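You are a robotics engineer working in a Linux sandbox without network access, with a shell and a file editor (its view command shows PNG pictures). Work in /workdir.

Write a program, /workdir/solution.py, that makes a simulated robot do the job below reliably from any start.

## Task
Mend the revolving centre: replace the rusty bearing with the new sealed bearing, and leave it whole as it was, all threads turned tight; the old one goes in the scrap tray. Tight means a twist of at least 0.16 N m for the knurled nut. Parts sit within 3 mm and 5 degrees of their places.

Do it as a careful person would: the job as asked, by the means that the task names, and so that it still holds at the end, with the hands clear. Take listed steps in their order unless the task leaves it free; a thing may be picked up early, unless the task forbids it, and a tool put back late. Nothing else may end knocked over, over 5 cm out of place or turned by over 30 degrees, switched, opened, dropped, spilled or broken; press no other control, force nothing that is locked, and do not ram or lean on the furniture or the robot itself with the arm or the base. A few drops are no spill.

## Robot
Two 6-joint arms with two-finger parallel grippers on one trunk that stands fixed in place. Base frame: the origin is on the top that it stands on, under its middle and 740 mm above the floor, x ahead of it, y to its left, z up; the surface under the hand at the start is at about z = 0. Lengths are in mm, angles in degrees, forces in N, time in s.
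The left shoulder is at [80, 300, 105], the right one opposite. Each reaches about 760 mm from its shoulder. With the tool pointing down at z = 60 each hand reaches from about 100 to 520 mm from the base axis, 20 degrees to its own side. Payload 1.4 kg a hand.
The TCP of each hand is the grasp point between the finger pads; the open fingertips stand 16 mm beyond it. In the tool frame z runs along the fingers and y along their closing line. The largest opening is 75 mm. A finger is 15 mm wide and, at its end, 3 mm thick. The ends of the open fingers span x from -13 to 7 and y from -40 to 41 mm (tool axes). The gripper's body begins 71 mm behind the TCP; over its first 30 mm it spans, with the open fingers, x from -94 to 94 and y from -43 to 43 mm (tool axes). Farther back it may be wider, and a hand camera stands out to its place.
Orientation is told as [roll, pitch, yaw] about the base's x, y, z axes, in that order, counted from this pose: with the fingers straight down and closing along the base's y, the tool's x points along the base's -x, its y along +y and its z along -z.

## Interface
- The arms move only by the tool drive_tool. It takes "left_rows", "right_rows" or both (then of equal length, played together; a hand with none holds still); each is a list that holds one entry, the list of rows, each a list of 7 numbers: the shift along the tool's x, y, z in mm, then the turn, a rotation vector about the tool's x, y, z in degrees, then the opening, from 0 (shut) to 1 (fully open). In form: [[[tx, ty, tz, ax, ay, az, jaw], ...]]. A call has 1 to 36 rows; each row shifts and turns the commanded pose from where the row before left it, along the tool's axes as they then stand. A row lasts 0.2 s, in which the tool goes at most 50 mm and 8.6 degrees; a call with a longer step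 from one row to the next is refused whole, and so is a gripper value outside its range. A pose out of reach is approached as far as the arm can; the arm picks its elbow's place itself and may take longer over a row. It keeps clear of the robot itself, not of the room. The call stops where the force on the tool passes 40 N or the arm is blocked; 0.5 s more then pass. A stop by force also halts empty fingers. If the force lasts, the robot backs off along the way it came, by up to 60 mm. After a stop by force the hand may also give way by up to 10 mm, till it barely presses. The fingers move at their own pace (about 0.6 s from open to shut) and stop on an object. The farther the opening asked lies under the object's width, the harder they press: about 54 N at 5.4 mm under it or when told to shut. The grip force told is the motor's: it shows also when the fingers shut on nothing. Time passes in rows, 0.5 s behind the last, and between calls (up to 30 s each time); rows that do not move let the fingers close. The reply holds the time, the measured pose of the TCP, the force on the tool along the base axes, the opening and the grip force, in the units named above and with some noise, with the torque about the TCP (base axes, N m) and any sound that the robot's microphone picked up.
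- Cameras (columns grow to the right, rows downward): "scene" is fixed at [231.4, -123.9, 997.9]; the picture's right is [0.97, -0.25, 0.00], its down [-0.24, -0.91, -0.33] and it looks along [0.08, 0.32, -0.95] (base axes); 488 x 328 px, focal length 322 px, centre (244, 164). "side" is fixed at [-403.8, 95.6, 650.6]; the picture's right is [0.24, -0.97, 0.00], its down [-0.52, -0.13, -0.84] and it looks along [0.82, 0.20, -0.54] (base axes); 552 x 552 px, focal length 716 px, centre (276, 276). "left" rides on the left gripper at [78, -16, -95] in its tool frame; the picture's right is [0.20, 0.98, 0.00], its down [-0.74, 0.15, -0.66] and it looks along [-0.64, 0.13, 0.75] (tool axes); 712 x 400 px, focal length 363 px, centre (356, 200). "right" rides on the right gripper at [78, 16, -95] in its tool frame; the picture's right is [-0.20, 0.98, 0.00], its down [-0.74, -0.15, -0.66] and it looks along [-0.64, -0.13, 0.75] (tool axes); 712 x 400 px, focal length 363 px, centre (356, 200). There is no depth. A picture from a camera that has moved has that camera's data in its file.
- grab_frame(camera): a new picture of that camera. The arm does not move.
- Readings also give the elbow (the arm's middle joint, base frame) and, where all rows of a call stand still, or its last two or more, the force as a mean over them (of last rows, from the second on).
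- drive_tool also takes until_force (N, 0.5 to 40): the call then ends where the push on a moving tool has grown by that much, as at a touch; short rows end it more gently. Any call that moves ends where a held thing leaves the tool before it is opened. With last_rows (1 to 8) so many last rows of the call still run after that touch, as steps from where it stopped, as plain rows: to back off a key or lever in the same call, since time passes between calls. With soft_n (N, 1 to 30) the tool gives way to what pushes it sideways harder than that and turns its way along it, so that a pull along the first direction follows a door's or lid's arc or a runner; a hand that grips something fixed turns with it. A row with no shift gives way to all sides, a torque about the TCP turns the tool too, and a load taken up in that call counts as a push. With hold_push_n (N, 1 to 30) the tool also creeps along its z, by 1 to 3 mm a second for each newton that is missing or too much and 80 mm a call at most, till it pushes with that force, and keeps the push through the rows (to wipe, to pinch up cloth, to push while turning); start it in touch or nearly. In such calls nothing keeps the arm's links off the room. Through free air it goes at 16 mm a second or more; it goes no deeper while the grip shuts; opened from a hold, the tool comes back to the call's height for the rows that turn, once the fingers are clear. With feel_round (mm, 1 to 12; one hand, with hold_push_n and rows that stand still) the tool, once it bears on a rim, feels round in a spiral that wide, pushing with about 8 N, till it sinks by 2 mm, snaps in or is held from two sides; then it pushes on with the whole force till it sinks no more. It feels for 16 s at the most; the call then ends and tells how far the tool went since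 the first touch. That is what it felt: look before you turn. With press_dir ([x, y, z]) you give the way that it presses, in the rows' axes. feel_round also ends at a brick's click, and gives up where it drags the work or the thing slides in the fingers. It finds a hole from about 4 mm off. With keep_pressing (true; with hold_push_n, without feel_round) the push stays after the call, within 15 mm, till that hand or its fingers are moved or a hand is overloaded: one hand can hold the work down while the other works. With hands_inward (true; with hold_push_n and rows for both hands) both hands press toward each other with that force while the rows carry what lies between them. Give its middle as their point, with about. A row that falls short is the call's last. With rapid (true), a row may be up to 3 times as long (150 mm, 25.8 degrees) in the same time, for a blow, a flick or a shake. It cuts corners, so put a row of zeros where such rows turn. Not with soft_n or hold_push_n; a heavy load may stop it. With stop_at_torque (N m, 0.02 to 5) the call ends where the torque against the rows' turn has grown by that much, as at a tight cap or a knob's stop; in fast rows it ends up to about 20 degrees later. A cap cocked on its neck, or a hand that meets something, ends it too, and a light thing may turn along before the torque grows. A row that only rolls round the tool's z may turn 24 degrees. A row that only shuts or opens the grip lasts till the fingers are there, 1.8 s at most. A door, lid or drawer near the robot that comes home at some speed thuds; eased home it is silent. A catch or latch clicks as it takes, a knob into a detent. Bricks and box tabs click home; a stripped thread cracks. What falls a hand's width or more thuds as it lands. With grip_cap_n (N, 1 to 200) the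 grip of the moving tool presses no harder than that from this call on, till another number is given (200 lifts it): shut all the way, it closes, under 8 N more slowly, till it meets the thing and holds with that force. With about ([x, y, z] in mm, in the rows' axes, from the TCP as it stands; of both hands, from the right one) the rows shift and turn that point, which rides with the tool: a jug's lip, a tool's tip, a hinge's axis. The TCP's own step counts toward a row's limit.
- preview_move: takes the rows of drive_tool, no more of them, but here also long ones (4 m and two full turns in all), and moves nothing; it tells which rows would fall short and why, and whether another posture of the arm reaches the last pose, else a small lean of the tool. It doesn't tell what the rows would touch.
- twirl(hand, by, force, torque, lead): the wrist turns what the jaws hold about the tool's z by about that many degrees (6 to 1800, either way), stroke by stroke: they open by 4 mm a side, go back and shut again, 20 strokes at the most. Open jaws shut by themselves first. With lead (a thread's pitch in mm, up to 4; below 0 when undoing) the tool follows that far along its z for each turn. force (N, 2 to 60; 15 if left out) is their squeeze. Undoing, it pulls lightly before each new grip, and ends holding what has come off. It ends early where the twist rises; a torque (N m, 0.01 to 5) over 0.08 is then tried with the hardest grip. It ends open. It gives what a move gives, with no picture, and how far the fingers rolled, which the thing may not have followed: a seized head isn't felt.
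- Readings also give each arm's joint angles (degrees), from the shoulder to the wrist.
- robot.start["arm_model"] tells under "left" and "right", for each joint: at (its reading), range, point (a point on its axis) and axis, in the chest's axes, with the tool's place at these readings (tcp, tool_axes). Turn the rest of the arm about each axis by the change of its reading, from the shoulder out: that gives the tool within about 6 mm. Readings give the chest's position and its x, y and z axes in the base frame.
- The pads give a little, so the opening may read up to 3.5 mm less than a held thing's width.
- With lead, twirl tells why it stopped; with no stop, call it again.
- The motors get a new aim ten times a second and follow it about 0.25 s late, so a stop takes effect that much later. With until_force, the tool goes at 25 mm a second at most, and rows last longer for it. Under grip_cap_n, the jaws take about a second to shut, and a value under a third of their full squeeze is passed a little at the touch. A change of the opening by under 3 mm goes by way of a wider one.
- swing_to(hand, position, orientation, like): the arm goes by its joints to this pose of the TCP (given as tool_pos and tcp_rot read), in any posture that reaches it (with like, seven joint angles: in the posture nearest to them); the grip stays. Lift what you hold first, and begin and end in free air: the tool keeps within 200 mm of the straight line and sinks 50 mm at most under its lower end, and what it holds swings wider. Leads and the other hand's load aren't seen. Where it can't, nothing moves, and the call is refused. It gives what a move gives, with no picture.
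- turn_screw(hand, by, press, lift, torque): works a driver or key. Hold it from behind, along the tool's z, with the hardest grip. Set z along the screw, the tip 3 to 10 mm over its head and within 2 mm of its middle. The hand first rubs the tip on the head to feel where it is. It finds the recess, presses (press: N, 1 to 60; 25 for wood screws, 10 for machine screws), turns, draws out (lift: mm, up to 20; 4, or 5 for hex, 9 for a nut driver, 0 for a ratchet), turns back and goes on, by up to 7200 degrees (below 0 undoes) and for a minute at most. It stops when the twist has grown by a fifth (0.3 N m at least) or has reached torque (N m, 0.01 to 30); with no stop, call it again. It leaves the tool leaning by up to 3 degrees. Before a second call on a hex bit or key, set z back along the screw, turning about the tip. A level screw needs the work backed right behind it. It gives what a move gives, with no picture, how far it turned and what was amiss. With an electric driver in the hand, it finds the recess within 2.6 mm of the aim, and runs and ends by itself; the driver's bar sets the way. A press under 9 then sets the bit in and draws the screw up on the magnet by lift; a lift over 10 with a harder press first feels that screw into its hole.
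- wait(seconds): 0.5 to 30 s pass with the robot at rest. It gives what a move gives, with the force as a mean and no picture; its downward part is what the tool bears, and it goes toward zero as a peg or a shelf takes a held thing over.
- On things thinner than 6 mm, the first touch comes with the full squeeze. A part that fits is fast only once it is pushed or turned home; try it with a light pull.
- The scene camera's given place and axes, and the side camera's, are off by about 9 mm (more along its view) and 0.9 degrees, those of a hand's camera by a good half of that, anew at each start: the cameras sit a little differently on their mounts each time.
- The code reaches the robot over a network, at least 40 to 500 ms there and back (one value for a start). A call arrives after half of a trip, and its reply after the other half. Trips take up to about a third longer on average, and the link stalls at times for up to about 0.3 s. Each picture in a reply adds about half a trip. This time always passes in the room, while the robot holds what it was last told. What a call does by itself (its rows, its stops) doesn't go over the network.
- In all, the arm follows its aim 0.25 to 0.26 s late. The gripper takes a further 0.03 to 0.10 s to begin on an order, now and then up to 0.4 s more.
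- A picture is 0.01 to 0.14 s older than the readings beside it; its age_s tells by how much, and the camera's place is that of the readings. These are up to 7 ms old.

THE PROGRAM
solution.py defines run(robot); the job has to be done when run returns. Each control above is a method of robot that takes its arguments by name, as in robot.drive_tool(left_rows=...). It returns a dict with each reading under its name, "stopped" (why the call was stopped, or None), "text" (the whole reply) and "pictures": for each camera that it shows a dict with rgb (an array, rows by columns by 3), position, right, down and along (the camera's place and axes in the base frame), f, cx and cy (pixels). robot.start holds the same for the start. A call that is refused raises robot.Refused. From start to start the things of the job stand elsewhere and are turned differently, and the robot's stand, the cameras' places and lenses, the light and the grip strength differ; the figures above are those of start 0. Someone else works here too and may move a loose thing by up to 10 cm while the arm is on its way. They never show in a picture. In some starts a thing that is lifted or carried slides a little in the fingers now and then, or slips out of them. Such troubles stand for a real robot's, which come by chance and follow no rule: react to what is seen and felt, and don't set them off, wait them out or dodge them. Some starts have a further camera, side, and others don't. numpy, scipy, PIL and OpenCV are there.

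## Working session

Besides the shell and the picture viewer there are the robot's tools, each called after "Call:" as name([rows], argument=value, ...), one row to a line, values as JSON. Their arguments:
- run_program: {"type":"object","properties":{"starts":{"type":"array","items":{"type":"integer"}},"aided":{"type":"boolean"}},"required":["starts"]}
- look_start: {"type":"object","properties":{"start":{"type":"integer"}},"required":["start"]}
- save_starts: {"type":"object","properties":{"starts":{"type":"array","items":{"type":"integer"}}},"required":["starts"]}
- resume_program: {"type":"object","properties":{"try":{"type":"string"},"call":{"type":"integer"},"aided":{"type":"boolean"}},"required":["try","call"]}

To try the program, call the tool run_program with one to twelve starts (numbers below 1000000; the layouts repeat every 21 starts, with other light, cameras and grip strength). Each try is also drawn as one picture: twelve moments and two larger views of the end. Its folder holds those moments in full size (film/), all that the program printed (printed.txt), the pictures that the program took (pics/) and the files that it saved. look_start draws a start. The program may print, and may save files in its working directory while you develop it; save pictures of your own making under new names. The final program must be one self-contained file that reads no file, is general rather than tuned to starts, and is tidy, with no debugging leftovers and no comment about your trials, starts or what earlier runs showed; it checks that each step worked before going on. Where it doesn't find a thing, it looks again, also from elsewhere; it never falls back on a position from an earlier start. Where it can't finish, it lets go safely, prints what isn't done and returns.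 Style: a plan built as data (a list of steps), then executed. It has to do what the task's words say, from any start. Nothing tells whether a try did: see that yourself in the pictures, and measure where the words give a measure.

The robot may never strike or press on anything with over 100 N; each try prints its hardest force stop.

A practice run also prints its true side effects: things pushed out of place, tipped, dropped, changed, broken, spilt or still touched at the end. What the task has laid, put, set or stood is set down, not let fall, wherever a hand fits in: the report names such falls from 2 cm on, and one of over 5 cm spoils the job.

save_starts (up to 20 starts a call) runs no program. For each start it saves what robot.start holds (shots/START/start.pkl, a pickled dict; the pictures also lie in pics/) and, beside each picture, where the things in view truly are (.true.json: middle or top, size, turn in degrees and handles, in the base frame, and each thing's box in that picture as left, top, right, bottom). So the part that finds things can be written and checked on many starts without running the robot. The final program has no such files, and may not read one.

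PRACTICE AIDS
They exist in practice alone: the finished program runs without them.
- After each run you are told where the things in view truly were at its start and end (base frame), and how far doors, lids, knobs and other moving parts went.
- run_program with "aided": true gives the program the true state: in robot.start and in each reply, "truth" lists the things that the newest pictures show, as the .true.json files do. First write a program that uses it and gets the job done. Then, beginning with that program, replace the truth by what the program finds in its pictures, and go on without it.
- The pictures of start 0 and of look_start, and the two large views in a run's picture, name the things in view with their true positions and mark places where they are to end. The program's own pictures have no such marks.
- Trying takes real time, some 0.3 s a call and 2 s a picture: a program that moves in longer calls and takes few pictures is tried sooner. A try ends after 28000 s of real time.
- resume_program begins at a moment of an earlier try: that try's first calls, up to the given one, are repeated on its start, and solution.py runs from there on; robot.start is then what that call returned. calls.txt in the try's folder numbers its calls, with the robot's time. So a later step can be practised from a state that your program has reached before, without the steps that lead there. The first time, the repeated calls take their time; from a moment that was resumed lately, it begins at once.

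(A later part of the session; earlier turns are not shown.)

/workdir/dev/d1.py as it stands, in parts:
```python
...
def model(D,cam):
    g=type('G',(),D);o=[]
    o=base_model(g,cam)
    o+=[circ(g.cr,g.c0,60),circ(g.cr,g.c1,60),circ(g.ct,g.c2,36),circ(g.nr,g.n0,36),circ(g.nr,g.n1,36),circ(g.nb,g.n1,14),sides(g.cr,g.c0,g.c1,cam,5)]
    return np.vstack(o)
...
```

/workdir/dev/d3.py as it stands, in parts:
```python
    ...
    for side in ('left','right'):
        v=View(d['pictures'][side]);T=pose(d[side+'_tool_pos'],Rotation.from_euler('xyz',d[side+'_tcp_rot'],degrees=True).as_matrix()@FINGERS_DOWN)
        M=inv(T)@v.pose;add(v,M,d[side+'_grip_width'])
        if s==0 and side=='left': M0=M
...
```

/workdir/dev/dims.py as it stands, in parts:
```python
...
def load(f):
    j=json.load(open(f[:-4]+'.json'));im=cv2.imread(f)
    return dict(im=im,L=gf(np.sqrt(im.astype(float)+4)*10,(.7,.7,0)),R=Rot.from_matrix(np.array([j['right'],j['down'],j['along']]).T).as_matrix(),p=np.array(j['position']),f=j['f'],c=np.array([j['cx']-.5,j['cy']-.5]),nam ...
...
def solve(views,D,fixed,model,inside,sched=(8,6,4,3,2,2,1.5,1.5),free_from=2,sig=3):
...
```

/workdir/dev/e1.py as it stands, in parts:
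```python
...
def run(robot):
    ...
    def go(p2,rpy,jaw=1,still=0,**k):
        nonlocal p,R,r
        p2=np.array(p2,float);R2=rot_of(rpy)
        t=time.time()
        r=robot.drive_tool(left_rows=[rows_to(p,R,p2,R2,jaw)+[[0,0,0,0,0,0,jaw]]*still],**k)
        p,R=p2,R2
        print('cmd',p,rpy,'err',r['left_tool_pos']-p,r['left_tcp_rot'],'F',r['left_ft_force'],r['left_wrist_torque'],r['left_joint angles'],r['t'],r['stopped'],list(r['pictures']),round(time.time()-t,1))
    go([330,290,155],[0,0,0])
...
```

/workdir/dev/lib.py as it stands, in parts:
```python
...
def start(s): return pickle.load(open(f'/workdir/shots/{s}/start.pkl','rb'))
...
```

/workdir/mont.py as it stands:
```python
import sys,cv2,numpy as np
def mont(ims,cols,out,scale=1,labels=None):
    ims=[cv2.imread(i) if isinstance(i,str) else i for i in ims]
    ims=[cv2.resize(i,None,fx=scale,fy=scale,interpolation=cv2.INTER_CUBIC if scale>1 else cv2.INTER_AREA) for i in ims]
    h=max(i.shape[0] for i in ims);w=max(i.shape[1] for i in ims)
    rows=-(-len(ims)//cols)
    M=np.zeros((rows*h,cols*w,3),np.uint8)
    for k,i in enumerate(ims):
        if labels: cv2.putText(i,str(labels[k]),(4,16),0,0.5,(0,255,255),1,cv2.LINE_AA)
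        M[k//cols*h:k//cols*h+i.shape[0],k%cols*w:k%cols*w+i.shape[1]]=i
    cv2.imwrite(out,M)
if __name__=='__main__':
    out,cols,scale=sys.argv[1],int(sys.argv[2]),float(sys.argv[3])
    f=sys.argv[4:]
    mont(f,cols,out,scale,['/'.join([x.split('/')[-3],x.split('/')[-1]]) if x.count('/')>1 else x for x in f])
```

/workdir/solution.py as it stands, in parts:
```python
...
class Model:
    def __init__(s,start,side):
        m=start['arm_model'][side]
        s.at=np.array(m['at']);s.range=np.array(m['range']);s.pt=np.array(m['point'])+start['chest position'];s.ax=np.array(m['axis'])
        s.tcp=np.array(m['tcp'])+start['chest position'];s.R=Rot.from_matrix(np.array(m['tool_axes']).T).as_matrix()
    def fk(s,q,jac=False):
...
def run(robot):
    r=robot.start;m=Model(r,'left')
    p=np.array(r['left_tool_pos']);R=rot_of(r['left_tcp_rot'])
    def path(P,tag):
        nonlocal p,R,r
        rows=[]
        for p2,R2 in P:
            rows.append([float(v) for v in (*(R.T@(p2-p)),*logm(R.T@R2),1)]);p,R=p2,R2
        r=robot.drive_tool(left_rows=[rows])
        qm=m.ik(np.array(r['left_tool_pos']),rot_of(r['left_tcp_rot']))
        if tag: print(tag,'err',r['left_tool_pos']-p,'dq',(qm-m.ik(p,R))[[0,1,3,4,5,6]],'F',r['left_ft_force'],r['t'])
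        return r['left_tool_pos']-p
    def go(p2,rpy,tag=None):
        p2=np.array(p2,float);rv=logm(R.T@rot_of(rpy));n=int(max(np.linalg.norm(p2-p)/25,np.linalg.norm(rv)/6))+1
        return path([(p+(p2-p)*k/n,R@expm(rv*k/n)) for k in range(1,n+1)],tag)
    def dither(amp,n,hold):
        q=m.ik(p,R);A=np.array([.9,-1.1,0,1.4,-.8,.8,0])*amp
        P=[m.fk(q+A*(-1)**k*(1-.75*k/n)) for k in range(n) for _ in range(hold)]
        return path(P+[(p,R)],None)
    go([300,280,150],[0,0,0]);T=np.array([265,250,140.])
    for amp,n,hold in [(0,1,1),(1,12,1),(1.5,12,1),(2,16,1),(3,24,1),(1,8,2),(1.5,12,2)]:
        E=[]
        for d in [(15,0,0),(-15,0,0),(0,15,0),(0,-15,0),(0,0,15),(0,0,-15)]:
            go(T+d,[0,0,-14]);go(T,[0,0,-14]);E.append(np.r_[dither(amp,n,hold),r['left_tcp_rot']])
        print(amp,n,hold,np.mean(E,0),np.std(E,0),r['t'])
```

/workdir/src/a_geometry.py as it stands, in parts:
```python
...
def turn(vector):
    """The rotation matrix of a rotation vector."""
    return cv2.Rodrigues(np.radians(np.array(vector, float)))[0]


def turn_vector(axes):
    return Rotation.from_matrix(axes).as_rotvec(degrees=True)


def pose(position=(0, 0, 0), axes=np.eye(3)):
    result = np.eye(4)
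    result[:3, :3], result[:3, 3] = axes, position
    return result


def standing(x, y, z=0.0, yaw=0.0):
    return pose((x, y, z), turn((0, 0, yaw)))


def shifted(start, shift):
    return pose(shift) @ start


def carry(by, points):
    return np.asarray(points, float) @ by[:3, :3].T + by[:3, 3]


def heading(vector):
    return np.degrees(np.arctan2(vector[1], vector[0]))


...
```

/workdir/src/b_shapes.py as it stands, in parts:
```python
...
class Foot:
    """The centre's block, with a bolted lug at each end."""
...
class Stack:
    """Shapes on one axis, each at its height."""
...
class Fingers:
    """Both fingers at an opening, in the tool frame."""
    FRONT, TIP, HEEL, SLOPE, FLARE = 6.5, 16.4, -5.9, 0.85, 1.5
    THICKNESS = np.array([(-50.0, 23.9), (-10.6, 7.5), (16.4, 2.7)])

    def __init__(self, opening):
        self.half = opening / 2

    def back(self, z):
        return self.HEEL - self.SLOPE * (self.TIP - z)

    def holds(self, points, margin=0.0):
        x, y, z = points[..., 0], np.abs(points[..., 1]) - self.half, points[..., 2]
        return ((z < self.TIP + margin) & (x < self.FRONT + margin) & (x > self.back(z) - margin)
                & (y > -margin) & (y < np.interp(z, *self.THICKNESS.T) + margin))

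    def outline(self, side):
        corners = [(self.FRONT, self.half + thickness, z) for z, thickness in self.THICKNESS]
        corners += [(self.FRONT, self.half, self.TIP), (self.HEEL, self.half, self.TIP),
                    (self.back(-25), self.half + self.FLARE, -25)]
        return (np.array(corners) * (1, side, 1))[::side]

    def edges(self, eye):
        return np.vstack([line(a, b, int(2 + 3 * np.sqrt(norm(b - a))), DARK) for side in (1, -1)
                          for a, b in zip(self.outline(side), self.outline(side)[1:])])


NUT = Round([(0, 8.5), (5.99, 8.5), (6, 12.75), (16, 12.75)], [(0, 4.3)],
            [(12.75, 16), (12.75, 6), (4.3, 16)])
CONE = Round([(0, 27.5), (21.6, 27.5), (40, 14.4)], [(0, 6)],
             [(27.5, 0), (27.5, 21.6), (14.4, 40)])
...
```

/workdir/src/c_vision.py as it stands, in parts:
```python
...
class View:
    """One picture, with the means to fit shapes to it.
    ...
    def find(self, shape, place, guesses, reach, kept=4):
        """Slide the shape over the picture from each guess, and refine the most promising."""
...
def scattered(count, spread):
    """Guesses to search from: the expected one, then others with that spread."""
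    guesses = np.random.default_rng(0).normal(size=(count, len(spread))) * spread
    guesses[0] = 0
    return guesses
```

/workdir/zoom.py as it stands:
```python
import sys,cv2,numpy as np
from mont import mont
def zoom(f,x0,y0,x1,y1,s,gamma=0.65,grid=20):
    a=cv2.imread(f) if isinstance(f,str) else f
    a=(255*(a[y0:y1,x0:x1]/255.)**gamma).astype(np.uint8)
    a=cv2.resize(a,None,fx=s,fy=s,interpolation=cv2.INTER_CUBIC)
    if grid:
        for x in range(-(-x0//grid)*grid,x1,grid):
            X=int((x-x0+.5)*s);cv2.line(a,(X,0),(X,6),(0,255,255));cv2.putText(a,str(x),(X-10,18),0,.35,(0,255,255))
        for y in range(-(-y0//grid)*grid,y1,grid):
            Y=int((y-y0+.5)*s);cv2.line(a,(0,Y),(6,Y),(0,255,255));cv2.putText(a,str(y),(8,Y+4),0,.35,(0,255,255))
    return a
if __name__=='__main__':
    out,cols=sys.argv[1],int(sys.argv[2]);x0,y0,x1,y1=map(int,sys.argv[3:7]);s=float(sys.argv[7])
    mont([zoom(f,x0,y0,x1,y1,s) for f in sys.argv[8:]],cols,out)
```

```bash
cd /workdir; sed -i 's/= 6.5, 16.4, -5.9, 0.85, 1.5/= 6.5, 16.1, -5.4, 0.82, 0.5/; s/(-50.0, 23.9), (-10.6, 7.5), (16.4, 2.7)/(-50.0, 23.9), (-10.8, 7.55), (16.1, 2.76)/' src/b_shapes.py
cat > src/d_arm.py <<'E'
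# --------------------------------------------------------------------- arm

FULL_OPENING = 75.0


class Setback(Exception):
    """A step didn't work."""


class Kinematics:
    """The arm's joints, by the model that the robot gives."""

    def __init__(self, model, chest):
        self.at, self.limits = np.array(model["at"]), np.array(model["range"]).T
        self.points, self.axes = np.add(model["point"], chest), np.array(model["axis"])
        axes = Rotation.from_matrix(np.transpose(model["tool_axes"])).as_matrix()
        self.tool = pose(np.add(model["tcp"], chest), axes)
        self.root = self.points[0, :2]

    def forward(self, joints):
        """The tool's pose, its change with each joint, and a point on each joint."""
        moved, points, axes = np.eye(4), [], []
        for point, axis, angle in zip(self.points, self.axes, joints - self.at):
            points.append(carry(moved, point))
            axes.append(moved[:3, :3] @ axis)
            turned = turn(axis * angle)
            moved = moved @ pose(point - turned @ point, turned)
        tool, points = moved @ self.tool, np.array(points)
        return tool, np.c_[np.radians(np.cross(axes, tool[:3, 3] - points)), axes].T, points

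    def inverse(self, goal):
        """The joint angles, limits aside, that put the tool there; None if it is too far."""
        joints = self.at.copy()
        joints[0] = heading(goal[:2, 3] - self.root) * self.axes[0, 2]
        for _ in range(25):
            tool, change, _ = self.forward(joints)
            miss = np.r_[goal[:3, 3] - tool[:3, 3], turn_vector(goal[:3, :3] @ tool[:3, :3].T)]
            if np.abs(miss).max() < 0.02:
                return joints
            step = np.linalg.lstsq(change, miss, rcond=1e-4)[0]
            joints += step * min(1, 25 / np.abs(step).max())
        return None

    def leeway(self, joints):
        """How far the joints are from their limits."""
        if joints is None:
            return -np.inf
        return np.minimum(joints - self.limits[0], self.limits[1] - joints)[self.axes.any(axis=1)].min()


class Lean:
    """How the hand's true tilt (about x and y) and height differ from the readings.

    It is learnt from the pictures, as offsets of the joints plus a part that
    changes smoothly from place to place, plus the joints' play.
    """
    OFFSETS = np.array([1.5, 1.5, 0.0, 1.5, 3.0, 3.0, 3.0])
    SMOOTH, EXTENT, PLAY = np.array([0.6, 0.6, 2.0]), 120.0, np.array([0.3, 0.3, 0.8])

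    def __init__(self, kinematics):
        self.kinematics = kinematics
        self.postures, self.values, self.covariance = [], np.zeros(0), np.zeros((0, 0))

    def posture(self, joints):
        tool, change, _ = self.kinematics.forward(joints)
        return tool[:3, 3], change[[3, 4, 2]] * self.OFFSETS

    def shared(self, one, others):
        blocks = [one[1] @ other[1].T
                  + np.diag(self.SMOOTH ** 2) * np.exp(-0.5 * (norm(one[0] - other[0]) / self.EXTENT) ** 2)
                  for other in others]
        return np.hstack([np.zeros((3, 0))] + blocks)

    def expect(self, joints):
        """The mean and covariance of the difference at these joint angles."""
        here = self.posture(joints)
        shared = self.shared(here, self.postures)
        gain = np.linalg.solve(self.covariance, shared.T).T
        return gain @ self.values, self.shared(here, [here]) - gain @ shared.T + np.diag(self.PLAY ** 2)

    def learn(self, joints, value, doubt):
        here = self.posture(joints)
        shared = self.shared(here, self.postures)
        own = self.shared(here, [here]) + np.diag(self.PLAY ** 2) + doubt
        self.covariance = np.block([[self.covariance, shared.T], [shared, own]])
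        self.postures.append(here)
        self.values = np.r_[self.values, value]

    @staticmethod
    def applied(tool, lean):
        return pose(tool[:3, 3] + lean[2] * UP, turn((lean[0], lean[1], 0)) @ tool[:3, :3])


class Arm:
    """One arm with its gripper and camera. Goals are true poses; `aim` is the command, as read."""
    WIGGLE = np.array([1.6, -2.0, 0.0, 2.6, -1.6, 1.4, 0.0])

    def __init__(self, robot, side):
        self.robot, self.side, self.reply = robot, side, robot.start
        self.kinematics = Kinematics(robot.start["arm_model"][side], robot.start["chest position"])
        self.lean = Lean(self.kinematics)
        self.aim, self.opening = self.read_pose, FULL_OPENING
        self.mount = inv(self.read_pose) @ View(robot.start["pictures"][side]).pose

    def reading(self, name):
        return np.array(self.reply[f"{self.side}_{name}"], float)

    @property
    def read_pose(self):
        axes = Rotation.from_euler("xyz", self.reading("tcp_rot"), degrees=True).as_matrix()
        return pose(self.reading("tool_pos"), axes @ FINGERS_DOWN)

    @property
    def joints(self):
        return self.reading("joint angles")

    @property
    def width(self):
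        return float(self.reading("grip_width"))

    @property
    def tool(self):
        return Lean.applied(self.read_pose, self.lean.expect(self.joints)[0])

    def as_read(self, goal):
        joints = self.kinematics.inverse(goal)
        return Lean.applied(goal, -self.lean.expect(self.joints if joints is None else joints)[0])

    def follow(self, aims, **options):
        """Drive through the aims, a row each; tell whether the call was stopped."""
        for first in range(0, len(aims), 36):
            rows = []
            for aim in aims[first:first + 36]:
                step, self.aim = inv(self.aim) @ aim, aim
                rows.append(np.r_[step[:3, 3], turn_vector(step[:3, :3]), self.opening / FULL_OPENING].tolist())
            self.reply = self.robot.drive_tool(**{f"{self.side}_rows": [rows]}, **options)
            if self.reply["stopped"]:
                self.aim = self.read_pose
                return True
        return False

    @staticmethod
    def between(start, end, pace):
        """Aims on the straight way, at most `pace` apart."""
        shift, swing = end[:3, 3] - start[:3, 3], turn_vector(end[:3, :3] @ start[:3, :3].T)
        count = int(max(norm(shift) / pace, norm(swing) / 7)) + 1
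        return [pose(start[:3, 3] + share * shift, turn(share * swing) @ start[:3, :3])
                for share in np.arange(1, count + 1) / count]

    def wiggle(self, aim, count=14):
        """A dying swing of all joints about the aim, which frees them of their friction."""
        change = self.kinematics.forward(self.joints)[1] @ self.WIGGLE
        swings = [change * (-1) ** row * (1 - 0.75 * row / count) for row in range(count)]
        return [pose(aim[:3, 3] + swing[:3], turn(swing[3:]) @ aim[:3, :3]) for swing in swings] + [aim]

    def move(self, goal, pace=20, **options):
        return self.follow(self.between(self.aim, self.as_read(goal), pace), **options)

    def settle(self, goal, tolerance=1.0, pace=15):
        """Move to the goal in free air and correct the aim till the hand rests there."""
        goal = self.as_read(goal)
        for _ in range(4):
            stopped = self.follow(self.between(self.aim, goal, pace) + self.wiggle(goal))
            self.aim = self.read_pose
            if stopped or norm(self.aim[:3, 3] - goal[:3, 3]) < tolerance:
                return stopped
        return False

    def grip(self, opening, **options):
        self.opening = opening
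        self.follow([self.aim] * 4, **options)

    def twirl(self, **options):
        self.reply = self.robot.twirl(hand=self.side, **options)
        self.aim = self.read_pose

    def view(self):
        view = View(self.robot.grab_frame(camera=self.side)["pictures"][self.side])
        view.pose = self.tool @ self.mount
        view.blockers = [(Fingers(self.width), inv(self.mount))]
        return view

    def calibrate(self):
        """Find how the camera sits on the hand, from the open fingers in its picture."""
        view = self.view()
        view.blockers = []
        fit = view.find(Fingers(self.width),
                        lambda guess: inv(self.mount @ pose(guess[:3] * (3.5, 3.5, 7), turn(0.4 * guess[3:]))),
                        np.outer(np.linspace(-4, 4, 41), np.eye(6)[2]), 45, kept=8)
        if fit.score > 0.6:
            self.mount = inv(fit.pose)
        return fit.score > 0.6

    def sight(self, view, shape, expected, doubt, yaw_doubt=4.0, least_score=0.5):
        """The pose of an upright thing near the expected one, or None. It also teaches the lean."""
        read, (lean, covariance) = self.read_pose, self.lean.expect(self.joints)
        spread = np.linalg.cholesky(covariance)

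        def thing(guess):
            return shifted(expected @ standing(0, 0, 0, yaw_doubt * guess[5]), (*doubt * guess[3:5], 0))

        def place(guess):
            return inv(Lean.applied(read, lean + spread @ guess[:3]) @ self.mount) @ thing(guess)

        count = int(6 * doubt + 6 * spread[2, 2])
        fit = view.find(shape, place, scattered(count, np.ones(6)), int(15 + 3 * doubt), 3 + count // 25)
        if fit.score < least_score or norm(fit.guess[:3]) > 6:
            return None
        after = inv(inv(fit.information + np.eye(6))[:3, :3])
        alone = inv(after - 0.999 * np.eye(3))
        self.lean.learn(self.joints, lean + spread @ alone @ after @ fit.guess[:3], spread @ alone @ spread.T)
        return thing(fit.guess)


E
cat > dev/hooks.py <<'E'
# ---- dev hooks
import pickle as _pk,os as _os
np.set_printoptions(precision=1,suppress=True,linewidth=200)
_LOG=[];_N=[0]
def _name(shape):
    if isinstance(shape,Stack): return '+'.join(_name(s) for s,_ in shape.layers)
    return next((k for k,v in globals().items() if v is shape),type(shape).__name__)
_vi=View.__init__
def _init(s,p):
    _vi(s,p);_N[0]+=1;s.n=_N[0];s.pic=p
View.__init__=_init
_vf=View.find
def _find(s,shape,place,*a,**k):
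    f=_vf(s,shape,place,*a,**k);_os.makedirs('v',exist_ok=True)
    if not _os.path.exists(f'v/{s.n}.png'): cv2.imwrite(f'v/{s.n}.png',np.ascontiguousarray(s.pic['rgb'][...,::-1]))
    pack=lambda x:('F',x.half*2) if isinstance(x,Fingers) else ('S',[(pack(a),z) for a,z in x.layers]) if isinstance(x,Stack) else ('N',_name(x))
    _LOG.append(dict(n=s.n,pic={k:v for k,v in s.pic.items() if k!='rgb'},cam=s.pose,name=_name(shape),shape=pack(shape),pose=f.pose,score=f.score,guess=f.guess,info=f.information,blockers=[(pack(a),T) for a,T in s.blockers],**getattr(s,'extra',{})))
    _pk.dump(_LOG,open('fits.pkl','wb'))
    print(f'    fit#{len(_LOG)-1} v{s.n} {_name(shape)} {f.score:.2f} g',f.guess)
    return f
View.find=_find
_av=Arm.view
def _view(s,*a,**k):
    v=_av(s,*a,**k);v.extra=dict(read=s.read_pose,joints=s.joints,mount=s.mount,side=s.side,width=s.width);return v
Arm.view=_view
_as=Arm.sight
def _sight(s,*a,**k):
    T=_as(s,*a,**k);print('    sight',None if T is None else T[:3,3],'tool',s.tool[:3,3],'lean',s.lean.expect(s.joints)[0]);return T
Arm.sight=_sight
class _Robot:
    def __init__(s,r): s.r=r;s.start=r.start;s.Refused=r.Refused;s.n=0
    def __getattr__(s,name):
        def call(**k):
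            s.n+=1;r=getattr(s.r,name)(**k);s.truth=r.get('truth')
            if name in('grab_frame','preview_move'): return r
            h=k.get('hand','right' if 'right_rows' in k else 'left');rows=k.pop(h+'_rows',[[]])[0];k.pop('hand',0)
            extra={a:b for a,b in r.items() if a not in('text','t','truth','pictures','chest position','chest axes') and not a.startswith(('left_','right_')) and 'joints allow' not in a and b}
            print(f'  c{s.n} t{r["t"]:.0f} {h[0]} {name[:5]}{len(rows)}',k or '',np.array(r[h+'_tool_pos']),np.array(r[h+'_tcp_rot']),'F',np.array(r[h+'_ft_force']),'Tz',r[h+'_wrist_torque'][2],'w',r[h+'_grip_width'],r[h+'_grasp_force'],extra or '')
            return r
        return call
def tru(robot,*names):
    for t in robot.truth or []:
        if any(n in t['name'] for n in names): print('    TRUE',t['name'],t['centre'],t['size'],'yaw',t['yaw'],'tilt',t['tilt'])
_run=run
def run(robot): _run(_Robot(robot))
E
cat > dev/e3.py <<'E'
def down(xy,z,yaw): return pose((*xy,z),turn((0,0,yaw))@FINGERS_DOWN)
def run(robot):
    T={t['name']:t for t in robot.start['truth']}
    a=Arm(robot,'left');c=np.array(T['cone head']['centre'][:2]);yaw=heading(c-a.kinematics.root)
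    a.move(down((300,290),150,0));a.move(down(c,150,yaw));a.settle(down(c,150,yaw),5)
    print(a.calibrate(),a.mount[:3,3])
    full=Stack((Foot(),0),(CONE,59),(NUT,100))
    C=a.sight(a.view(),full,standing(*c,0,T['cone head']['yaw']),12)
    for z in (140,130,119):
        a.settle(down(C[:2,3],z,yaw));C=a.sight(a.view(),full,C,2)
    a.grip(36);a.settle(down(C[:2,3],119,yaw),.7);C=a.sight(a.view(),full,C,2)
    for i in range(6):
        a.twirl(by=-360,lead=-1.25,force=30)
        a.view();tru(robot,'nut','cone')
        if a.reading('grasp_force')>3: break
    print(a.reply['text'])
E
cat > mk.sh <<'E'
#!/bin/bash
# mk.sh [extra dev files]: dev build with logging hooks; mk.sh final: clean build
cd /workdir
if [ "$1" = final ]; then cat src/*.py > solution.py; else cat src/*.py "$@" dev/hooks.py > solution.py; fi
python3 -m py_compile solution.py
E
chmod +x mk.sh; ./mk.sh dev/e3.py
```

```text
(no output)
```

Call:
run_program(starts=[0], aided=true)

```text
start 0: the program ran to its end; ended at 159 s after 25 calls; force stops 0; side effects: tc nut is still touched; picture: runs/005_start0/film.png
truly, at the start (base frame, mm): sealed bearing middle [240.0, 224.0, 8.0], turned 142.0 degrees; cone head middle [293.0, 131.0, 79.0], turned -135.0 degrees; knurled nut middle [293.0, 131.0, 108.0], turned -135.0 degrees; scrap top [401.0, 318.0, 4.0], turned -132.0 degrees; scrap tray middle [401.0, 318.0, 15.0], turned -132.0 degrees; leaflet middle [518.0, 10.0, 133.0], turned -147.0 degrees
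truly, at the end (base frame, mm): sealed bearing middle [240.0, 224.0, 8.0], turned 142.0 degrees; cone head middle [293.0, 131.0, 79.0], turned -135.0 degrees; knurled nut middle [293.0, 131.0, 108.0], turned 136.0 degrees; scrap top [401.0, 318.0, 4.0], turned -132.0 degrees; scrap tray middle [401.0, 318.0, 15.0], turned -132.0 degrees; leaflet middle [518.0, 10.0, 133.0], turned -147.0 degrees
13 t40 l drive16  [290.3 128.5 128.3] [ -4.1  -1.8 -35.8] F [-0.3 -0.9  0.1] Tz -0.02 w 75.1 0.1 
    fit#3 v5 Foot+CONE+NUT 0.66 g [ 0.4  0.2  0.4 -0.1 -0.3 -0. ]
    sight [289.1 126.7   0. ] tool [290.3 128.5 129.5] lean [ 4.3 -0.8  1.2]
  c15 t45 l drive16  [287.6 126.9 116.5] [ -4.   -1.6 -36.3] F [-1.4  1.6 -0.4] Tz 0.01 w 75.1 0.1 
  c16 t49 l drive16  [289.9 126.2 118.2] [ -4.   -2.  -36.1] F [-0.8 -0.5  0. ] Tz -0.04 w 75.1 0.1 
  c17 t53 l drive16  [289.8 127.2 116.5] [ -4.1  -1.4 -35.8] F [ 1.2 -0.8  0.2] Tz -0.01 w 75.1 0.0 
    fit#4 v6 Foot+CONE+NUT 0.64 g [ 0.1  0.2  0.3 -0.1 -0.   0. ]
    sight [288.9 126.6   0. ] tool [289.8 127.2 117.9] lean [ 4.3 -0.8  1.4]
  c19 t56 l drive4  [289.4 126.8 116.5] [ -4.   -1.4 -35.9] F [-0.7  0.3 -0.2] Tz -0.04 w 36.0 0.1 
  c20 t60 l drive16  [288.9 126.3 116.2] [ -4.   -1.7 -35.9] F [-0.2  0.2 -0.2] Tz -0.02 w 36.0 0.0 
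    fit#5 v7 Foot+CONE+NUT 0.61 g [-0.   0.3  0.1  0.1  0.1  0. ]
    sight [289.1 126.9   0. ] tool [288.9 126.3 117.6] lean [ 4.3 -0.8  1.4]
  c22 t128 l twirl0 {'by': -360, 'lead': -1.25, 'force': 30} [292.9 130.7 128.3] [-1.9  3.5 63.9] F [ 0.  -1.4 -0.1] Tz 0.08 w 75.3 0.1 {'fingers rolled': -281.0, 'strokes': 4}
    TRUE cone head [293.0, 131.0, 79.0] [55.0, 55.0, 40.0] yaw -135.0 tilt 0
    TRUE knurled nut [293.0, 131.0, 108.0] [26.0, 26.0, 16.0] yaw 135.0 tilt 0
  c24 t159 l twirl0 {'by': -360, 'lead': -1.25, 'force': 30} [291.2 133.9 127.8] [ 0.9  4.5 92.1] F [ 2.9 -1.8  2. ] Tz -0.03 w 24.6 26.1 {'stopped': 'the arm has no room for the strokes', 'fingers rolled': -3.0, 'strokes': 3}
    TRUE cone head [293.0, 131.0, 79.0] [55.0, 55.0, 40.0] yaw -135.0 tilt 0
    TRUE knurled nut [293.0, 131.0, 108.0] [26.0, 26.0, 16.0] yaw 136.0 tilt 0
t: 159.1
left_tool_pos: [291.2, 133.9, 127.8]
left_tcp_rot: [0.9, 4.5, 92.1]
left_ft_force: [2.9, -1.8, 2.0]
left_wrist_torque: [0.06, -0.01, -0.03]
left_grip_width: 24.6
left_grasp_force: 26.1
left_joint angles: [25.2, -3.8, 0.0, 108.5, 74.0, 85.6, 117.3]
left_elbow: [59.6, 299.0, 366.5]
right_tool_pos: [388.6, -219.7, 122.1]
right_tcp_rot: [0.3, 1.1, 0.4]
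right_ft_force: [-0.5, -0.4, -0.7]
right_wrist_torque: [-0.04, 0.0, 0.0]
right_grip_width: 75.0
right_grasp_force: 0.1
right_joint angles: [12.0, 25.6, 0.0, 74.0, 81.4, 89.5, 11.6]
right_elbow: [189.8, -273.4, 342.5]
chest position: [-0.0, -0.2, 105.1]
chest axes: [[1.0, 0.0, 0.0], [0.0, 1.0, 0.0], [0.0, 0.0, 1.0]]
fingers rolled: -3.0
strokes: 3
stopped: the arm has no room for the strokes
```

```bash
cd /workdir; head -24 runs/005_start0/printed.txt | grep -v '^  c'; python3 zoom.py v/a.png 3 230 0 490 240 2.3 $(ls runs/005_start0/pics/*left.png | tail -3)
```

```text
    fit#0 v2 Fingers 0.86 g [-0.9  0.4 -1.2 -0.1 -1.  -1. ]
True [  81.5  -19.6 -101.5]
    fit#1 v3 Foot+CONE+NUT 0.70 g [ 1.2 -0.5  0.4 -0.3 -0.3  0.2]
    sight [288.8 127.6   0. ] tool [292.7 130.4 151.9] lean [ 4.1 -1.   1.7]
    fit#2 v4 Foot+CONE+NUT 0.69 g [ 0.5 -0.   0.4  0.2 -0.1 -0. ]
    sight [289.2 127.4   0. ] tool [288.4 127.5 139.5] lean [ 4.2 -0.9  1.1]
    fit#3 v5 Foot+CONE+NUT 0.66 g [ 0.4  0.2  0.4 -0.1 -0.3 -0. ]
    sight [289.1 126.7   0. ] tool [290.3 128.5 129.5] lean [ 4.3 -0.8  1.2]
    fit#4 v6 Foot+CONE+NUT 0.64 g [ 0.1  0.2  0.3 -0.1 -0.   0. ]
    sight [288.9 126.6   0. ] tool [289.8 127.2 117.9] lean [ 4.3 -0.8  1.4]
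```

View /workdir/v/a.png

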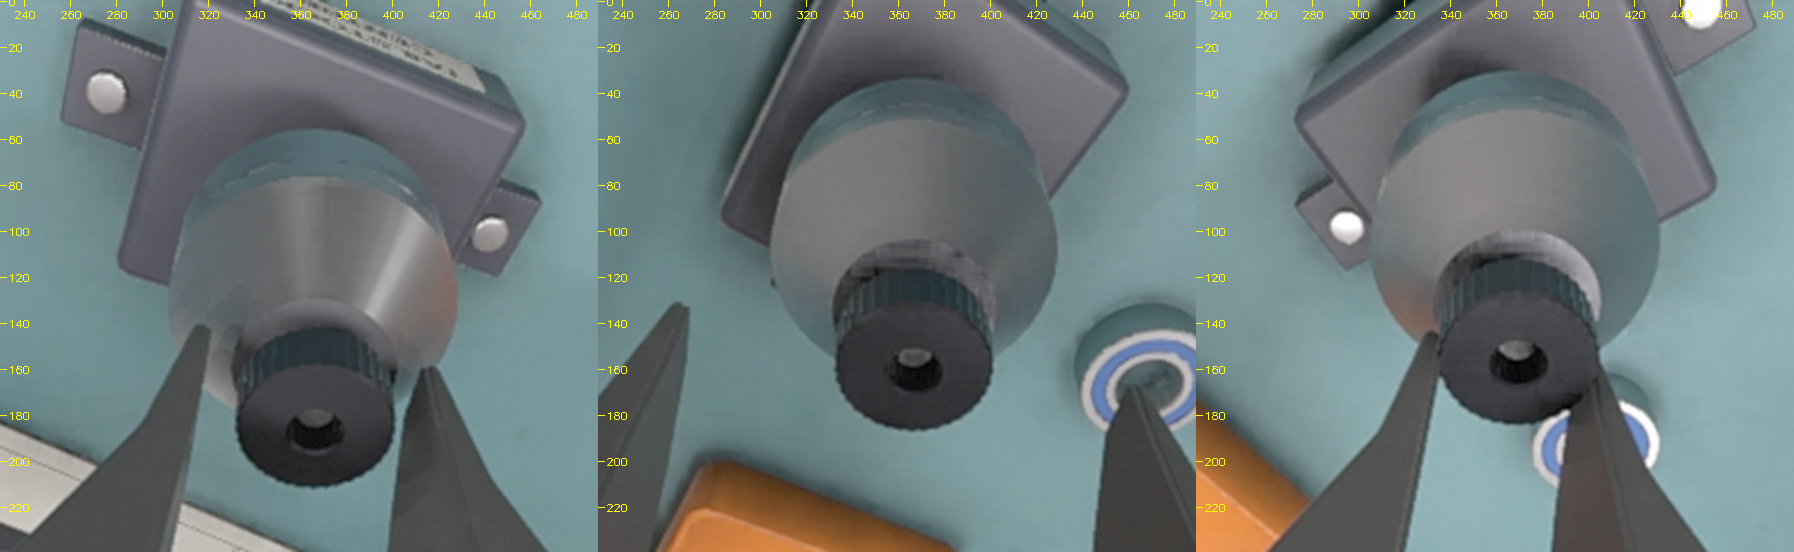

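```bash
cd /workdir; cat > dev/e3.py <<'E'
def down(xy,z,yaw): return pose((*xy,z),turn((0,0,yaw))@FINGERS_DOWN)
def swing(a,c,z0,z1,y0,y1,**k):
    n=int(abs(y1-y0)/8)+1
    aims=[a.as_read(down(c,z0+(z1-z0)*i/n,y0+(y1-y0)*i/n)) for i in range(n+1)]
    return a.follow(a.between(a.aim,aims[0],10)+aims[1:],**k)
def run(robot):
    T={t['name']:t for t in robot.start['truth']}
    a=Arm(robot,'left');c=np.array(T['cone head']['centre'][:2]);yaw=heading(c-a.kinematics.root)
    a.move(down((300,290),150,0));a.move(down(c,150,yaw));a.settle(down(c,150,yaw),5)
    print(a.calibrate(),a.mount[:3,3])
    full=Stack((Foot(),0),(CONE,59),(NUT,100));low=Stack((Foot(),0),(CONE,59))
    C=a.sight(a.view(),full,standing(*c,0,T['cone head']['yaw']),12)
    for z in (135,119):
        a.settle(down(C[:2,3],z,yaw));C=a.sight(a.view(),full,C,2)
    h=100;y=yaw;a.opening=45
    for i in range(20):
        swing(a,C[:2,3],h+20,h+20,y,yaw-90)
        a.settle(down(C[:2,3],h+19,yaw-90),2.5)
        v=a.view();v.blockers.append((NUT,inv(v.pose)@C@standing(0,0,h)));C=a.sight(v,low,C,2);v.blockers.pop()
        cam=a.tool@a.mount
        f=v.find(NUT,lambda g:inv(cam)@C@standing(g[0]*.3,g[1]*.3,h+g[2]*1.5),scattered(3,np.ones(3)),8);h+=f.guess[2]*1.5;print('h',h)
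        a.settle(down(C[:2,3],h+19,yaw-90),1.2)
        a.grip(0,grip_cap_n=35)
        swing(a,C[:2,3],h+19,h+19.7,yaw-90,yaw+90);y=yaw+90
        z=a.tool[2,3]
        a.move(down(C[:2,3],h+19.7+14,y),4)
        a.view();tru(robot,'nut')
        if a.tool[2,3]-z>5: break
        a.move(down(C[:2,3],h+19.7,y),7)
        a.grip(45)
E
./mk.sh dev/e3.py
```

```text
(no output)
```

Call:
run_program(starts=[0], aided=true)

```text
start 0: the program ran to its end; ended at 420 s after 155 calls; force stops 0; side effects: tc nut is still touched; picture: runs/006_start0/film.png
truly, at the start (base frame, mm): sealed bearing middle [240.0, 224.0, 8.0], turned 142.0 degrees; cone head middle [293.0, 131.0, 79.0], turned -135.0 degrees; knurled nut middle [293.0, 131.0, 108.0], turned -135.0 degrees; scrap top [401.0, 318.0, 4.0], turned -132.0 degrees; scrap tray middle [401.0, 318.0, 15.0], turned -132.0 degrees; leaflet middle [518.0, 10.0, 133.0], turned -147.0 degrees
truly, at the end (base frame, mm): sealed bearing middle [240.0, 224.0, 8.0], turned 142.0 degrees; cone head middle [293.0, 131.0, 79.0], turned -135.0 degrees; knurled nut middle [289.0, 133.0, 122.0], turned -167.0 degrees; scrap top [401.0, 318.0, 4.0], turned -132.0 degrees; scrap tray middle [401.0, 318.0, 15.0], turned -132.0 degrees; leaflet middle [518.0, 10.0, 133.0], turned -147.0 degrees
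9 126.6 126.7] [-1.6  3.3 52.6] F [-2.8  0.3 -9.6] Tz -0.07 w 25.0 31.2 
    TRUE knurled nut [293.0, 131.0, 115.0] [26.0, 26.0, 16.0] yaw -166.0 tilt 0
  c135 t364 l drive3  [291.  125.7 126.4] [-1.9  3.2 52.7] F [ 3.  -1.2  1.2] Tz -0.07 w 25.0 31.8 
  c136 t366 l drive4  [290.5 125.5 126.5] [-1.9  3.2 53.1] F [ 3.  -0.9  1.6] Tz -0.02 w 45.1 0.0 
  c137 t371 l drive24  [290.8 128.3 121. ] [   0.3   -3.8 -123.6] F [ 2.5 -1.5  0.9] Tz 0.04 w 45.1 0.0 
  c138 t375 l drive16  [289.4 126.4 120.2] [   1.    -4.1 -125.9] F [ 0.  -0.6  0.3] Tz 0.02 w 45.1 0.0 
    fit#28 v30 Foot+CONE 0.69 g [ 0.3 -0.2 -0.1 -0.1 -0.2 -0. ]
    sight [288.4 125.7   0. ] tool [289.4 126.4 123.4] lean [ 4.  -1.5  3.2]
    fit#29 v30 NUT 0.70 g [0.1 0.6 0.5]
h 105.99459692301063
  c140 t380 l drive16  [287.5 125.1 121.5] [   1.2   -4.2 -126.3] F [ 0.3  1.3 -1. ] Tz 0.03 w 45.1 0.0 
  c141 t384 l drive16  [288.3 125.3 120.9] [   0.9   -4.2 -126.1] F [-0.4  1.7 -0.4] Tz 0.01 w 45.1 0.2 
  c142 t386 l drive4 {'grip_cap_n': 35} [287.9 125.3 120.9] [   0.9   -4.2 -126.1] F [-1.5  1.6  0.4] Tz -0.02 w 25.0 31.2 
  c143 t392 l drive24  [291.  125.8 127.3] [-2.1  3.4 51.6] F [ 3.1 -0.8  2.6] Tz -0.06 w 25.0 31.3 
  c144 t393 l drive4  [288.4 126.7 132.2] [-1.   3.6 53.5] F [-1.4  0.4 -3. ] Tz -0.05 w 25.0 31.4 
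    TRUE knurled nut [290.0, 132.0, 120.0] [26.0, 26.0, 16.0] yaw 13.0 tilt 1
  c146 t395 l drive3  [290.8 125.9 127.3] [-1.6  3.4 53.6] F [ 3.  -1.5  2.4] Tz -0.04 w 25.0 31.2 
  c147 t396 l drive4  [289.7 126.  125.3] [-1.4  3.4 53.5] F [ 3.7 -1.5  1. ] Tz -0.03 w 45.1 0.1 
  c148 t402 l drive24  [290.4 128.6 120.4] [   0.3   -3.9 -123.2] F [ 2.7 -2.   1.6] Tz 0.04 w 45.1 0.0 
  c149 t406 l drive16  [288.3 126.5 119.4] [   0.9   -4.2 -125.4] F [-0.8  0.8 -0.5] Tz 0.04 w 45.1 0.1 
    fit#30 v32 Foot+CONE 0.70 g [-0.  -0.1  0.  -0.   0.1  0.1]
    sight [288.4 125.8   0. ] tool [288.3 126.5 122.6] lean [ 4.  -1.5  3.2]
    fit#31 v32 NUT 0.69 g [ 0.3 -0.8  0.1]
h 106.08585477239868
  c151 t411 l drive16  [289.  125.5 121.6] [   1.    -4.2 -126.1] F [-0.6 -0.3 -0.3] Tz 0.03 w 45.1 0.1 
  c152 t413 l drive4 {'grip_cap_n': 35} [288.5 125.9 121.6] [   0.9   -4.2 -126.2] F [-0.2 -0.6 -0.3] Tz 0.02 w 24.9 31.2 
  c153 t418 l drive24  [290.9 125.7 127.7] [-2.4  3.2 51.3] F [ 2.8 -0.2  2.7] Tz -0.04 w 24.9 31.8 
  c154 t420 l drive4  [287.9 127.2 134.1] [-1.2  3.4 53.2] F [-0.8  1.3 -1.7] Tz -0.02 w 24.9 31.0 
    TRUE knurled nut [290.0, 132.0, 122.0] [26.0, 26.0, 16.0] yaw -167.0 tilt 1
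```

```bash
cd /workdir; grep -B2 -E 'TRUE' runs/006_start0/printed.txt | grep -v '^--' | cut -c1-110 | sed 's/\[26.0, 26.0, 16.0\]//' | paste - - - | sed -E 's/ w [0-9.]+ [0-9.]+//g; s/ +/ /g'; grep '^h ' runs/006_start0/printed.txt | cut -c3-8 | xargs;  grep sight runs/006_start0/printed.txt | head -6
```

```text
 c18 t53 l drive24 [292.2 127.1 119.8] [-2.2 2.6 51.4] F [ 3.8 -0.4 2.9] Tz -0.09 	 c19 t55 l drive4 [291. 127.6 120.3] [-1.6 2.8 53.4] F [-2.6 1.6 -7.6] Tz -0.03 	 TRUE knurled nut [293.0, 131.0, 108.0] yaw 27.0 tilt 0
 c28 t80 l drive24 [290.8 125.7 121. ] [-2.3 3.2 51.1] F [ 1.9 -1.6 1.7] Tz -0.14 	 c29 t82 l drive4 [289.8 126.2 121.4] [-1.8 3.4 52.6] F [-2. -0.2 -7.3] Tz -0.05 	 TRUE knurled nut [293.0, 131.0, 109.0] yaw -154.0 tilt 0
 c38 t107 l drive24 [290.9 125.7 121.2] [-2.2 3.4 51.1] F [ 3.9 -1.3 1.9] Tz -0.11 	 c39 t108 l drive4 [289.6 125.9 121.5] [-1.6 3.5 52.6] F [-2.2 0.1 -8.2] Tz -0.03 	 TRUE knurled nut [293.0, 131.0, 109.0] yaw 24.0 tilt 0
 c48 t133 l drive24 [291.3 126. 121.3] [-2.2 3.1 51.3] F [ 2.2 -0.4 2.9] Tz -0.03 	 c49 t134 l drive4 [290. 126.7 121.8] [-1.6 3.2 52.7] F [-3. 0.4 -8.4] Tz -0.03 	 TRUE knurled nut [293.0, 131.0, 110.0] yaw -157.0 tilt 0
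 c58 t160 l drive24 [291.2 125.7 123.6] [-2.2 3.3 51.2] F [3.4 0.1 2.3] Tz -0.01 	 c59 t161 l drive4 [289.9 126. 124.2] [-1.6 3.4 52.8] F [-3.1 1.2 -9.1] Tz -0.07 	 TRUE knurled nut [293.0, 131.0, 111.0] yaw 22.0 tilt 0
 c70 t194 l drive24 [290.4 125.3 123.1] [-2.1 3.3 51.5] F [ 2.8 -1.4 1.6] Tz -0.08 	 c71 t196 l drive4 [289.5 125.6 123.7] [-1.5 3.4 53.1] F [-2.9 0.1 -8. ] Tz -0.06 	 TRUE knurled nut [293.0, 131.0, 111.0] yaw -159.0 tilt 0
 c80 t221 l drive24 [291.1 125.6 123.1] [-2.4 3.1 51.2] F [ 2.4 -0.3 2.6] Tz -0.06 	 c81 t222 l drive4 [289.8 126. 123.6] [-1.8 3.3 52.9] F [ -3.3 0.8 -10. ] Tz -0.04 	 TRUE knurled nut [293.0, 131.0, 112.0] yaw 20.0 tilt 0
 c90 t247 l drive24 [290.9 126. 124.8] [-2.3 3.1 51.1] F [2.8 0.6 2.1] Tz -0.04 	 c91 t249 l drive4 [290.1 126.5 125.1] [-1.6 3.3 52.9] F [-3. 0.7 -8.3] Tz -0.06 	 TRUE knurled nut [293.0, 131.0, 112.0] yaw -162.0 tilt 0
 c100 t274 l drive24 [291. 125.6 125.1] [-2.1 3.2 51.1] F [ 3.1 -1. 1.4] Tz -0.04 	 c101 t275 l drive4 [289.8 125.9 125.5] [-1.5 3.3 52.9] F [-2.5 -0.3 -8.2] Tz -0.04 	 TRUE knurled nut [293.0, 131.0, 113.0] yaw 17.0 tilt 0
 c110 t301 l drive24 [291.1 125.7 125.3] [-2.2 3.3 51.3] F [ 3.1 -0.7 1.3] Tz -0.07 	 c111 t302 l drive4 [289.9 126.4 125.7] [-1.6 3.4 53. ] F [-3.1 0.8 -9.1] Tz -0.05 	 TRUE knurled nut [293.0, 131.0, 114.0] yaw -164.0 tilt 0
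 c121 t331 l drive24 [291.1 125.4 126.9] [-2. 3.3 51.3] F [ 4. -0.5 2.4] Tz -0.07 	 c122 t332 l drive4 [289.7 125.8 127.2] [-1.4 3.4 53.1] F [-2.6 1.2 -8.9] Tz -0.06 	 TRUE knurled nut [293.0, 131.0, 114.0] yaw 15.0 tilt 0
 c132 t362 l drive24 [290.7 125.7 126.4] [-2.2 3.2 51.1] F [ 3.3 -0.3 2.3] Tz -0.04 	 c133 t363 l drive4 [289.9 126.6 126.7] [-1.6 3.3 52.6] F [-2.8 0.3 -9.6] Tz -0.07 	 TRUE knurled nut [293.0, 131.0, 115.0] yaw -166.0 tilt 0
 c143 t392 l drive24 [291. 125.8 127.3] [-2.1 3.4 51.6] F [ 3.1 -0.8 2.6] Tz -0.06 	 c144 t393 l drive4 [288.4 126.7 132.2] [-1. 3.6 53.5] F [-1.4 0.4 -3. ] Tz -0.05 	 TRUE knurled nut [290.0, 132.0, 120.0] yaw 13.0 tilt 1
 c153 t418 l drive24 [290.9 125.7 127.7] [-2.4 3.2 51.3] F [ 2.8 -0.2 2.7] Tz -0.04 	 c154 t420 l drive4 [287.9 127.2 134.1] [-1.2 3.4 53.2] F [-0.8 1.3 -1.7] Tz -0.02 	 TRUE knurled nut [290.0, 132.0, 122.0] yaw -167.0 tilt 1
98.458 98.959 99.499 100.22 101.03 101.64 102.37 102.71 103.48 103.81 104.66 105.24 105.99 106.08
    sight [288.9 127.7   0. ] tool [292.7 130.5 151.9] lean [ 4.1 -0.9  1.8]
    sight [289.1 127.4   0. ] tool [288.5 127.5 134. ] lean [ 4.2 -0.9  1.1]
    sight [289.1 126.8   0. ] tool [289.5 126.9 118.3] lean [ 4.2 -0.8  1.3]
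    sight [288.5 125.8   0. ] tool [287.9 127.4 116.6] lean [ 4.1 -1.5  3. ]
    sight [288.7 126.3   0. ] tool [288.8 126.4 115.5] lean [ 4.  -1.5  3.1]
    sight [288.6 126.1   0. ] tool [287.9 126.6 117. ] lean [ 4.1 -1.5  3.1]
```

```bash
cd /workdir; sed -n 1,5p dev/e3.py > dev/common.py; cat >> dev/common.py <<'E'
def resumed(robot,s,runs):
    now=robot.start;robot.start=_pk.load(open(f'/workdir/shots/{s}/start.pkl','rb'))
    a=Arm(robot,'left')
    for run in runs:
      for f in _pk.load(open(f'/workdir/runs/{run}/fits.pkl','rb')):
        if f['name'].startswith('Foot') and f['score']>.5:
            a.mount=f['mount'];T=f['read']@f['mount']@f['pose'];z=T[:3,2]
            w=np.degrees(np.cross(z,UP));h=(inv(T)@f['read'])[2,3]
            a.lean.learn(f['joints'],np.r_[w[:2],h-f['read'][2,3]],np.eye(3)*.1)
    a.reply=robot.wait(seconds=.5);a.aim=a.read_pose;a.opening=0 if a.reading('grasp_force')>3 else a.width
    return a
E
cat > dev/e4.py <<'E'
def run(robot):
    a=resumed(robot,0,['006_start0']);c=(289,126.6);yaw=-36
    a.move(down(c,150,54),6);swing(a,c,150,150,54,yaw);a.settle(down(c,145,yaw),3);a.view()
    def put(xy,y):
        a.move(down(xy,150,y));a.move(down(xy,50,y));a.settle(down(xy,35,y),3);a.view()
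        a.move(down(xy,5,y),3,until_force=6);tru(robot,'nut','cone');a.follow([a.aim]*3);a.grip(75);tru(robot,'nut','cone');a.view()
        a.move(down(xy,60,y));a.settle(down(xy,60,y),5);a.view();a.move(down(xy,150,y))
    def looks():
        for z,y,d in((150,yaw,0),(130,yaw,40),(130,yaw+60,20),(130,yaw-60,20),(110,yaw,0)):
            g=down(c,z,y)@pose((d,0,0));a.settle(g,9);a.view()
    def take(z):
        a.settle(down(c,z,yaw));a.view();a.grip(0,grip_cap_n=35);a.view();a.move(down(c,150,yaw),4);a.settle(down(c,145,yaw),5);a.view();tru(robot,'rust','cone')
    put((250,20),-56);a.move(down(c,150,yaw));looks();take(79)
    put((170,110),-60);a.move(down(c,150,yaw));looks();tru(robot,'rust')
    z=[t for t in robot.truth if 'rust' in t['name']][0]['foot_top_z'][0];take(z+19)
    put((401,318),3);a.move(down(c,150,yaw));looks()
E
./mk.sh dev/common.py dev/e4.py
```

```text
(no output)
```

Call:
resume_program(try="006_start0", call=155, aided=true)

```text
start 0: the program ran to its end; ended at 628 s after 92 calls; force stops 0; side effects: none; picture: runs/007_start0/film.png
truly, at the start (base frame, mm): sealed bearing middle [240.0, 224.0, 8.0], turned 142.0 degrees; cone head middle [293.0, 131.0, 79.0], turned -135.0 degrees; knurled nut middle [293.0, 131.0, 108.0], turned -135.0 degrees; scrap top [401.0, 318.0, 4.0], turned -132.0 degrees; scrap tray middle [401.0, 318.0, 15.0], turned -132.0 degrees; leaflet middle [518.0, 10.0, 133.0], turned -147.0 degrees
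truly, at the end (base frame, mm): sealed bearing middle [240.0, 224.0, 8.0], turned 142.0 degrees; cone head middle [182.0, 113.0, 20.0], turned -159.0 degrees; knurled nut middle [255.0, 24.0, 8.0], turned 84.0 degrees; rusty bearing middle [403.0, 317.0, 12.0], turned -96.0 degrees; scrap top [401.0, 318.0, 4.0], turned -132.0 degrees; scrap tray middle [401.0, 318.0, 15.0], turned -132.0 degrees; leaflet middle [518.0, 10.0, 133.0], turned -147.0 degrees
 [289.1 127.2 140.8] [ -4.1  -1.3 -35.8] F [ 0.6 -0.7 -0.3] Tz -0.04 w 41.3 31.7 
    TRUE cone head [182.0, 113.0, 20.0] [55.0, 55.0, 40.0] yaw -159.0 tilt 0
    TRUE rusty bearing [293.0, 131.0, 132.0] [42.0, 42.0, 16.0] yaw -135.0 tilt 0
  c69 t575 l drive12  [398.9 319.8 150.3] [-3.5 -2.5  2.8] F [-4.8 -1.1 -2.7] Tz 0.0 w 41.3 32.1 
  c70 t577 l drive6  [399.5 319.3  58.3] [-3.6 -2.2  2.9] F [-0.1  0.1  0.7] Tz -0.04 w 41.3 32.1 
  c71 t580 l drive16  [398.  317.6  36. ] [-3.9 -1.8  3. ] F [-4.3  0.8 -1.2] Tz -0.03 w 41.3 31.4 
  c72 t584 l drive16  [402.5 317.8  33.5] [-4.  -1.7  3. ] F [-0.8  0.1  0. ] Tz -0.04 w 41.3 31.4 
  c74 t587 l drive11 {'until_force': 6} [404.  318.1  21.1] [-4.  -2.7  3.1] F [-1.   0.2  0.9] Tz 0.02 w 41.3 31.7 {'stopped': "stopped in row 11 (left hand): the force on the tool changed by as much as was asked; the commanded pose now lies on the row's line, as far along as the tool got", 'stopped in row 11 (left hand)': "the force on the tool changed by as much as was asked; the commanded pose now lies on the row's line, as far along as the tool got"}
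    TRUE cone head [182.0, 113.0, 20.0] [55.0, 55.0, 40.0] yaw -159.0 tilt 0
    TRUE knurled nut [255.0, 24.0, 8.0] [26.0, 26.0, 16.0] yaw 84.0 tilt 0
  c75 t589 l drive3  [402.  317.9  21.4] [-4.  -2.1  3.2] F [-2.   0.2 -0.9] Tz -0.03 w 41.3 31.8 
  c76 t590 l drive4  [401.8 317.8  21.4] [-4.  -2.1  3.2] F [-2.6 -0.7  0. ] Tz -0.04 w 75.1 0.0 
    TRUE cone head [182.0, 113.0, 20.0] [55.0, 55.0, 40.0] yaw -159.0 tilt 0
    TRUE knurled nut [255.0, 24.0, 8.0] [26.0, 26.0, 16.0] yaw 84.0 tilt 0
  c78 t591 l drive2  [399.7 317.6  47.2] [-4.  -0.1  3.2] F [-0.5 -0.7 -1.9] Tz -0.01 w 75.1 0.1 
  c79 t595 l drive16  [399.1 317.6  55.6] [-4.  -0.2  3.2] F [ 1.4  0.2 -0.6] Tz -0.03 w 75.1 0.0 
  c81 t597 l drive5  [405.4 317.4 144.8] [-3.9 -2.   3.2] F [-2.2 -0.1 -1.9] Tz -0.06 w 75.1 0.1 
  c82 t600 l drive12  [290.2 127.1 146.5] [ -4.5  -0.9 -35.8] F [ 2.2 -1.4  1. ] Tz -0.06 w 75.1 0.0 
  c83 t604 l drive16  [289.9 125.9 148.6] [ -3.9  -1.6 -36. ] F [-2.4  1.5 -3.1] Tz -0.05 w 75.1 0.1 
  c85 t609 l drive19  [257.7 149.4 127.6] [ -3.9  -1.6 -35.8] F [ 0.1 -0.6 -0.5] Tz 0.0 w 75.1 0.1 
  c87 t614 l drive24  [269.6 119.  130.9] [-3.6  2.4 23.8] F [-1.4  0.7 -0.5] Tz -0.04 w 75.1 0.0 
  c89 t622 l drive33  [291.4 146.7 125.9] [ -1.   -4.3 -95.3] F [-1.7  0.6 -1. ] Tz 0.03 w 75.1 0.1 
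  c91 t628 l drive24  [289.1 126.3 108.8] [ -4.1  -1.8 -36.8] F [-0.4 -0.2  0. ] Tz -0.05 w 75.1 0.1
```

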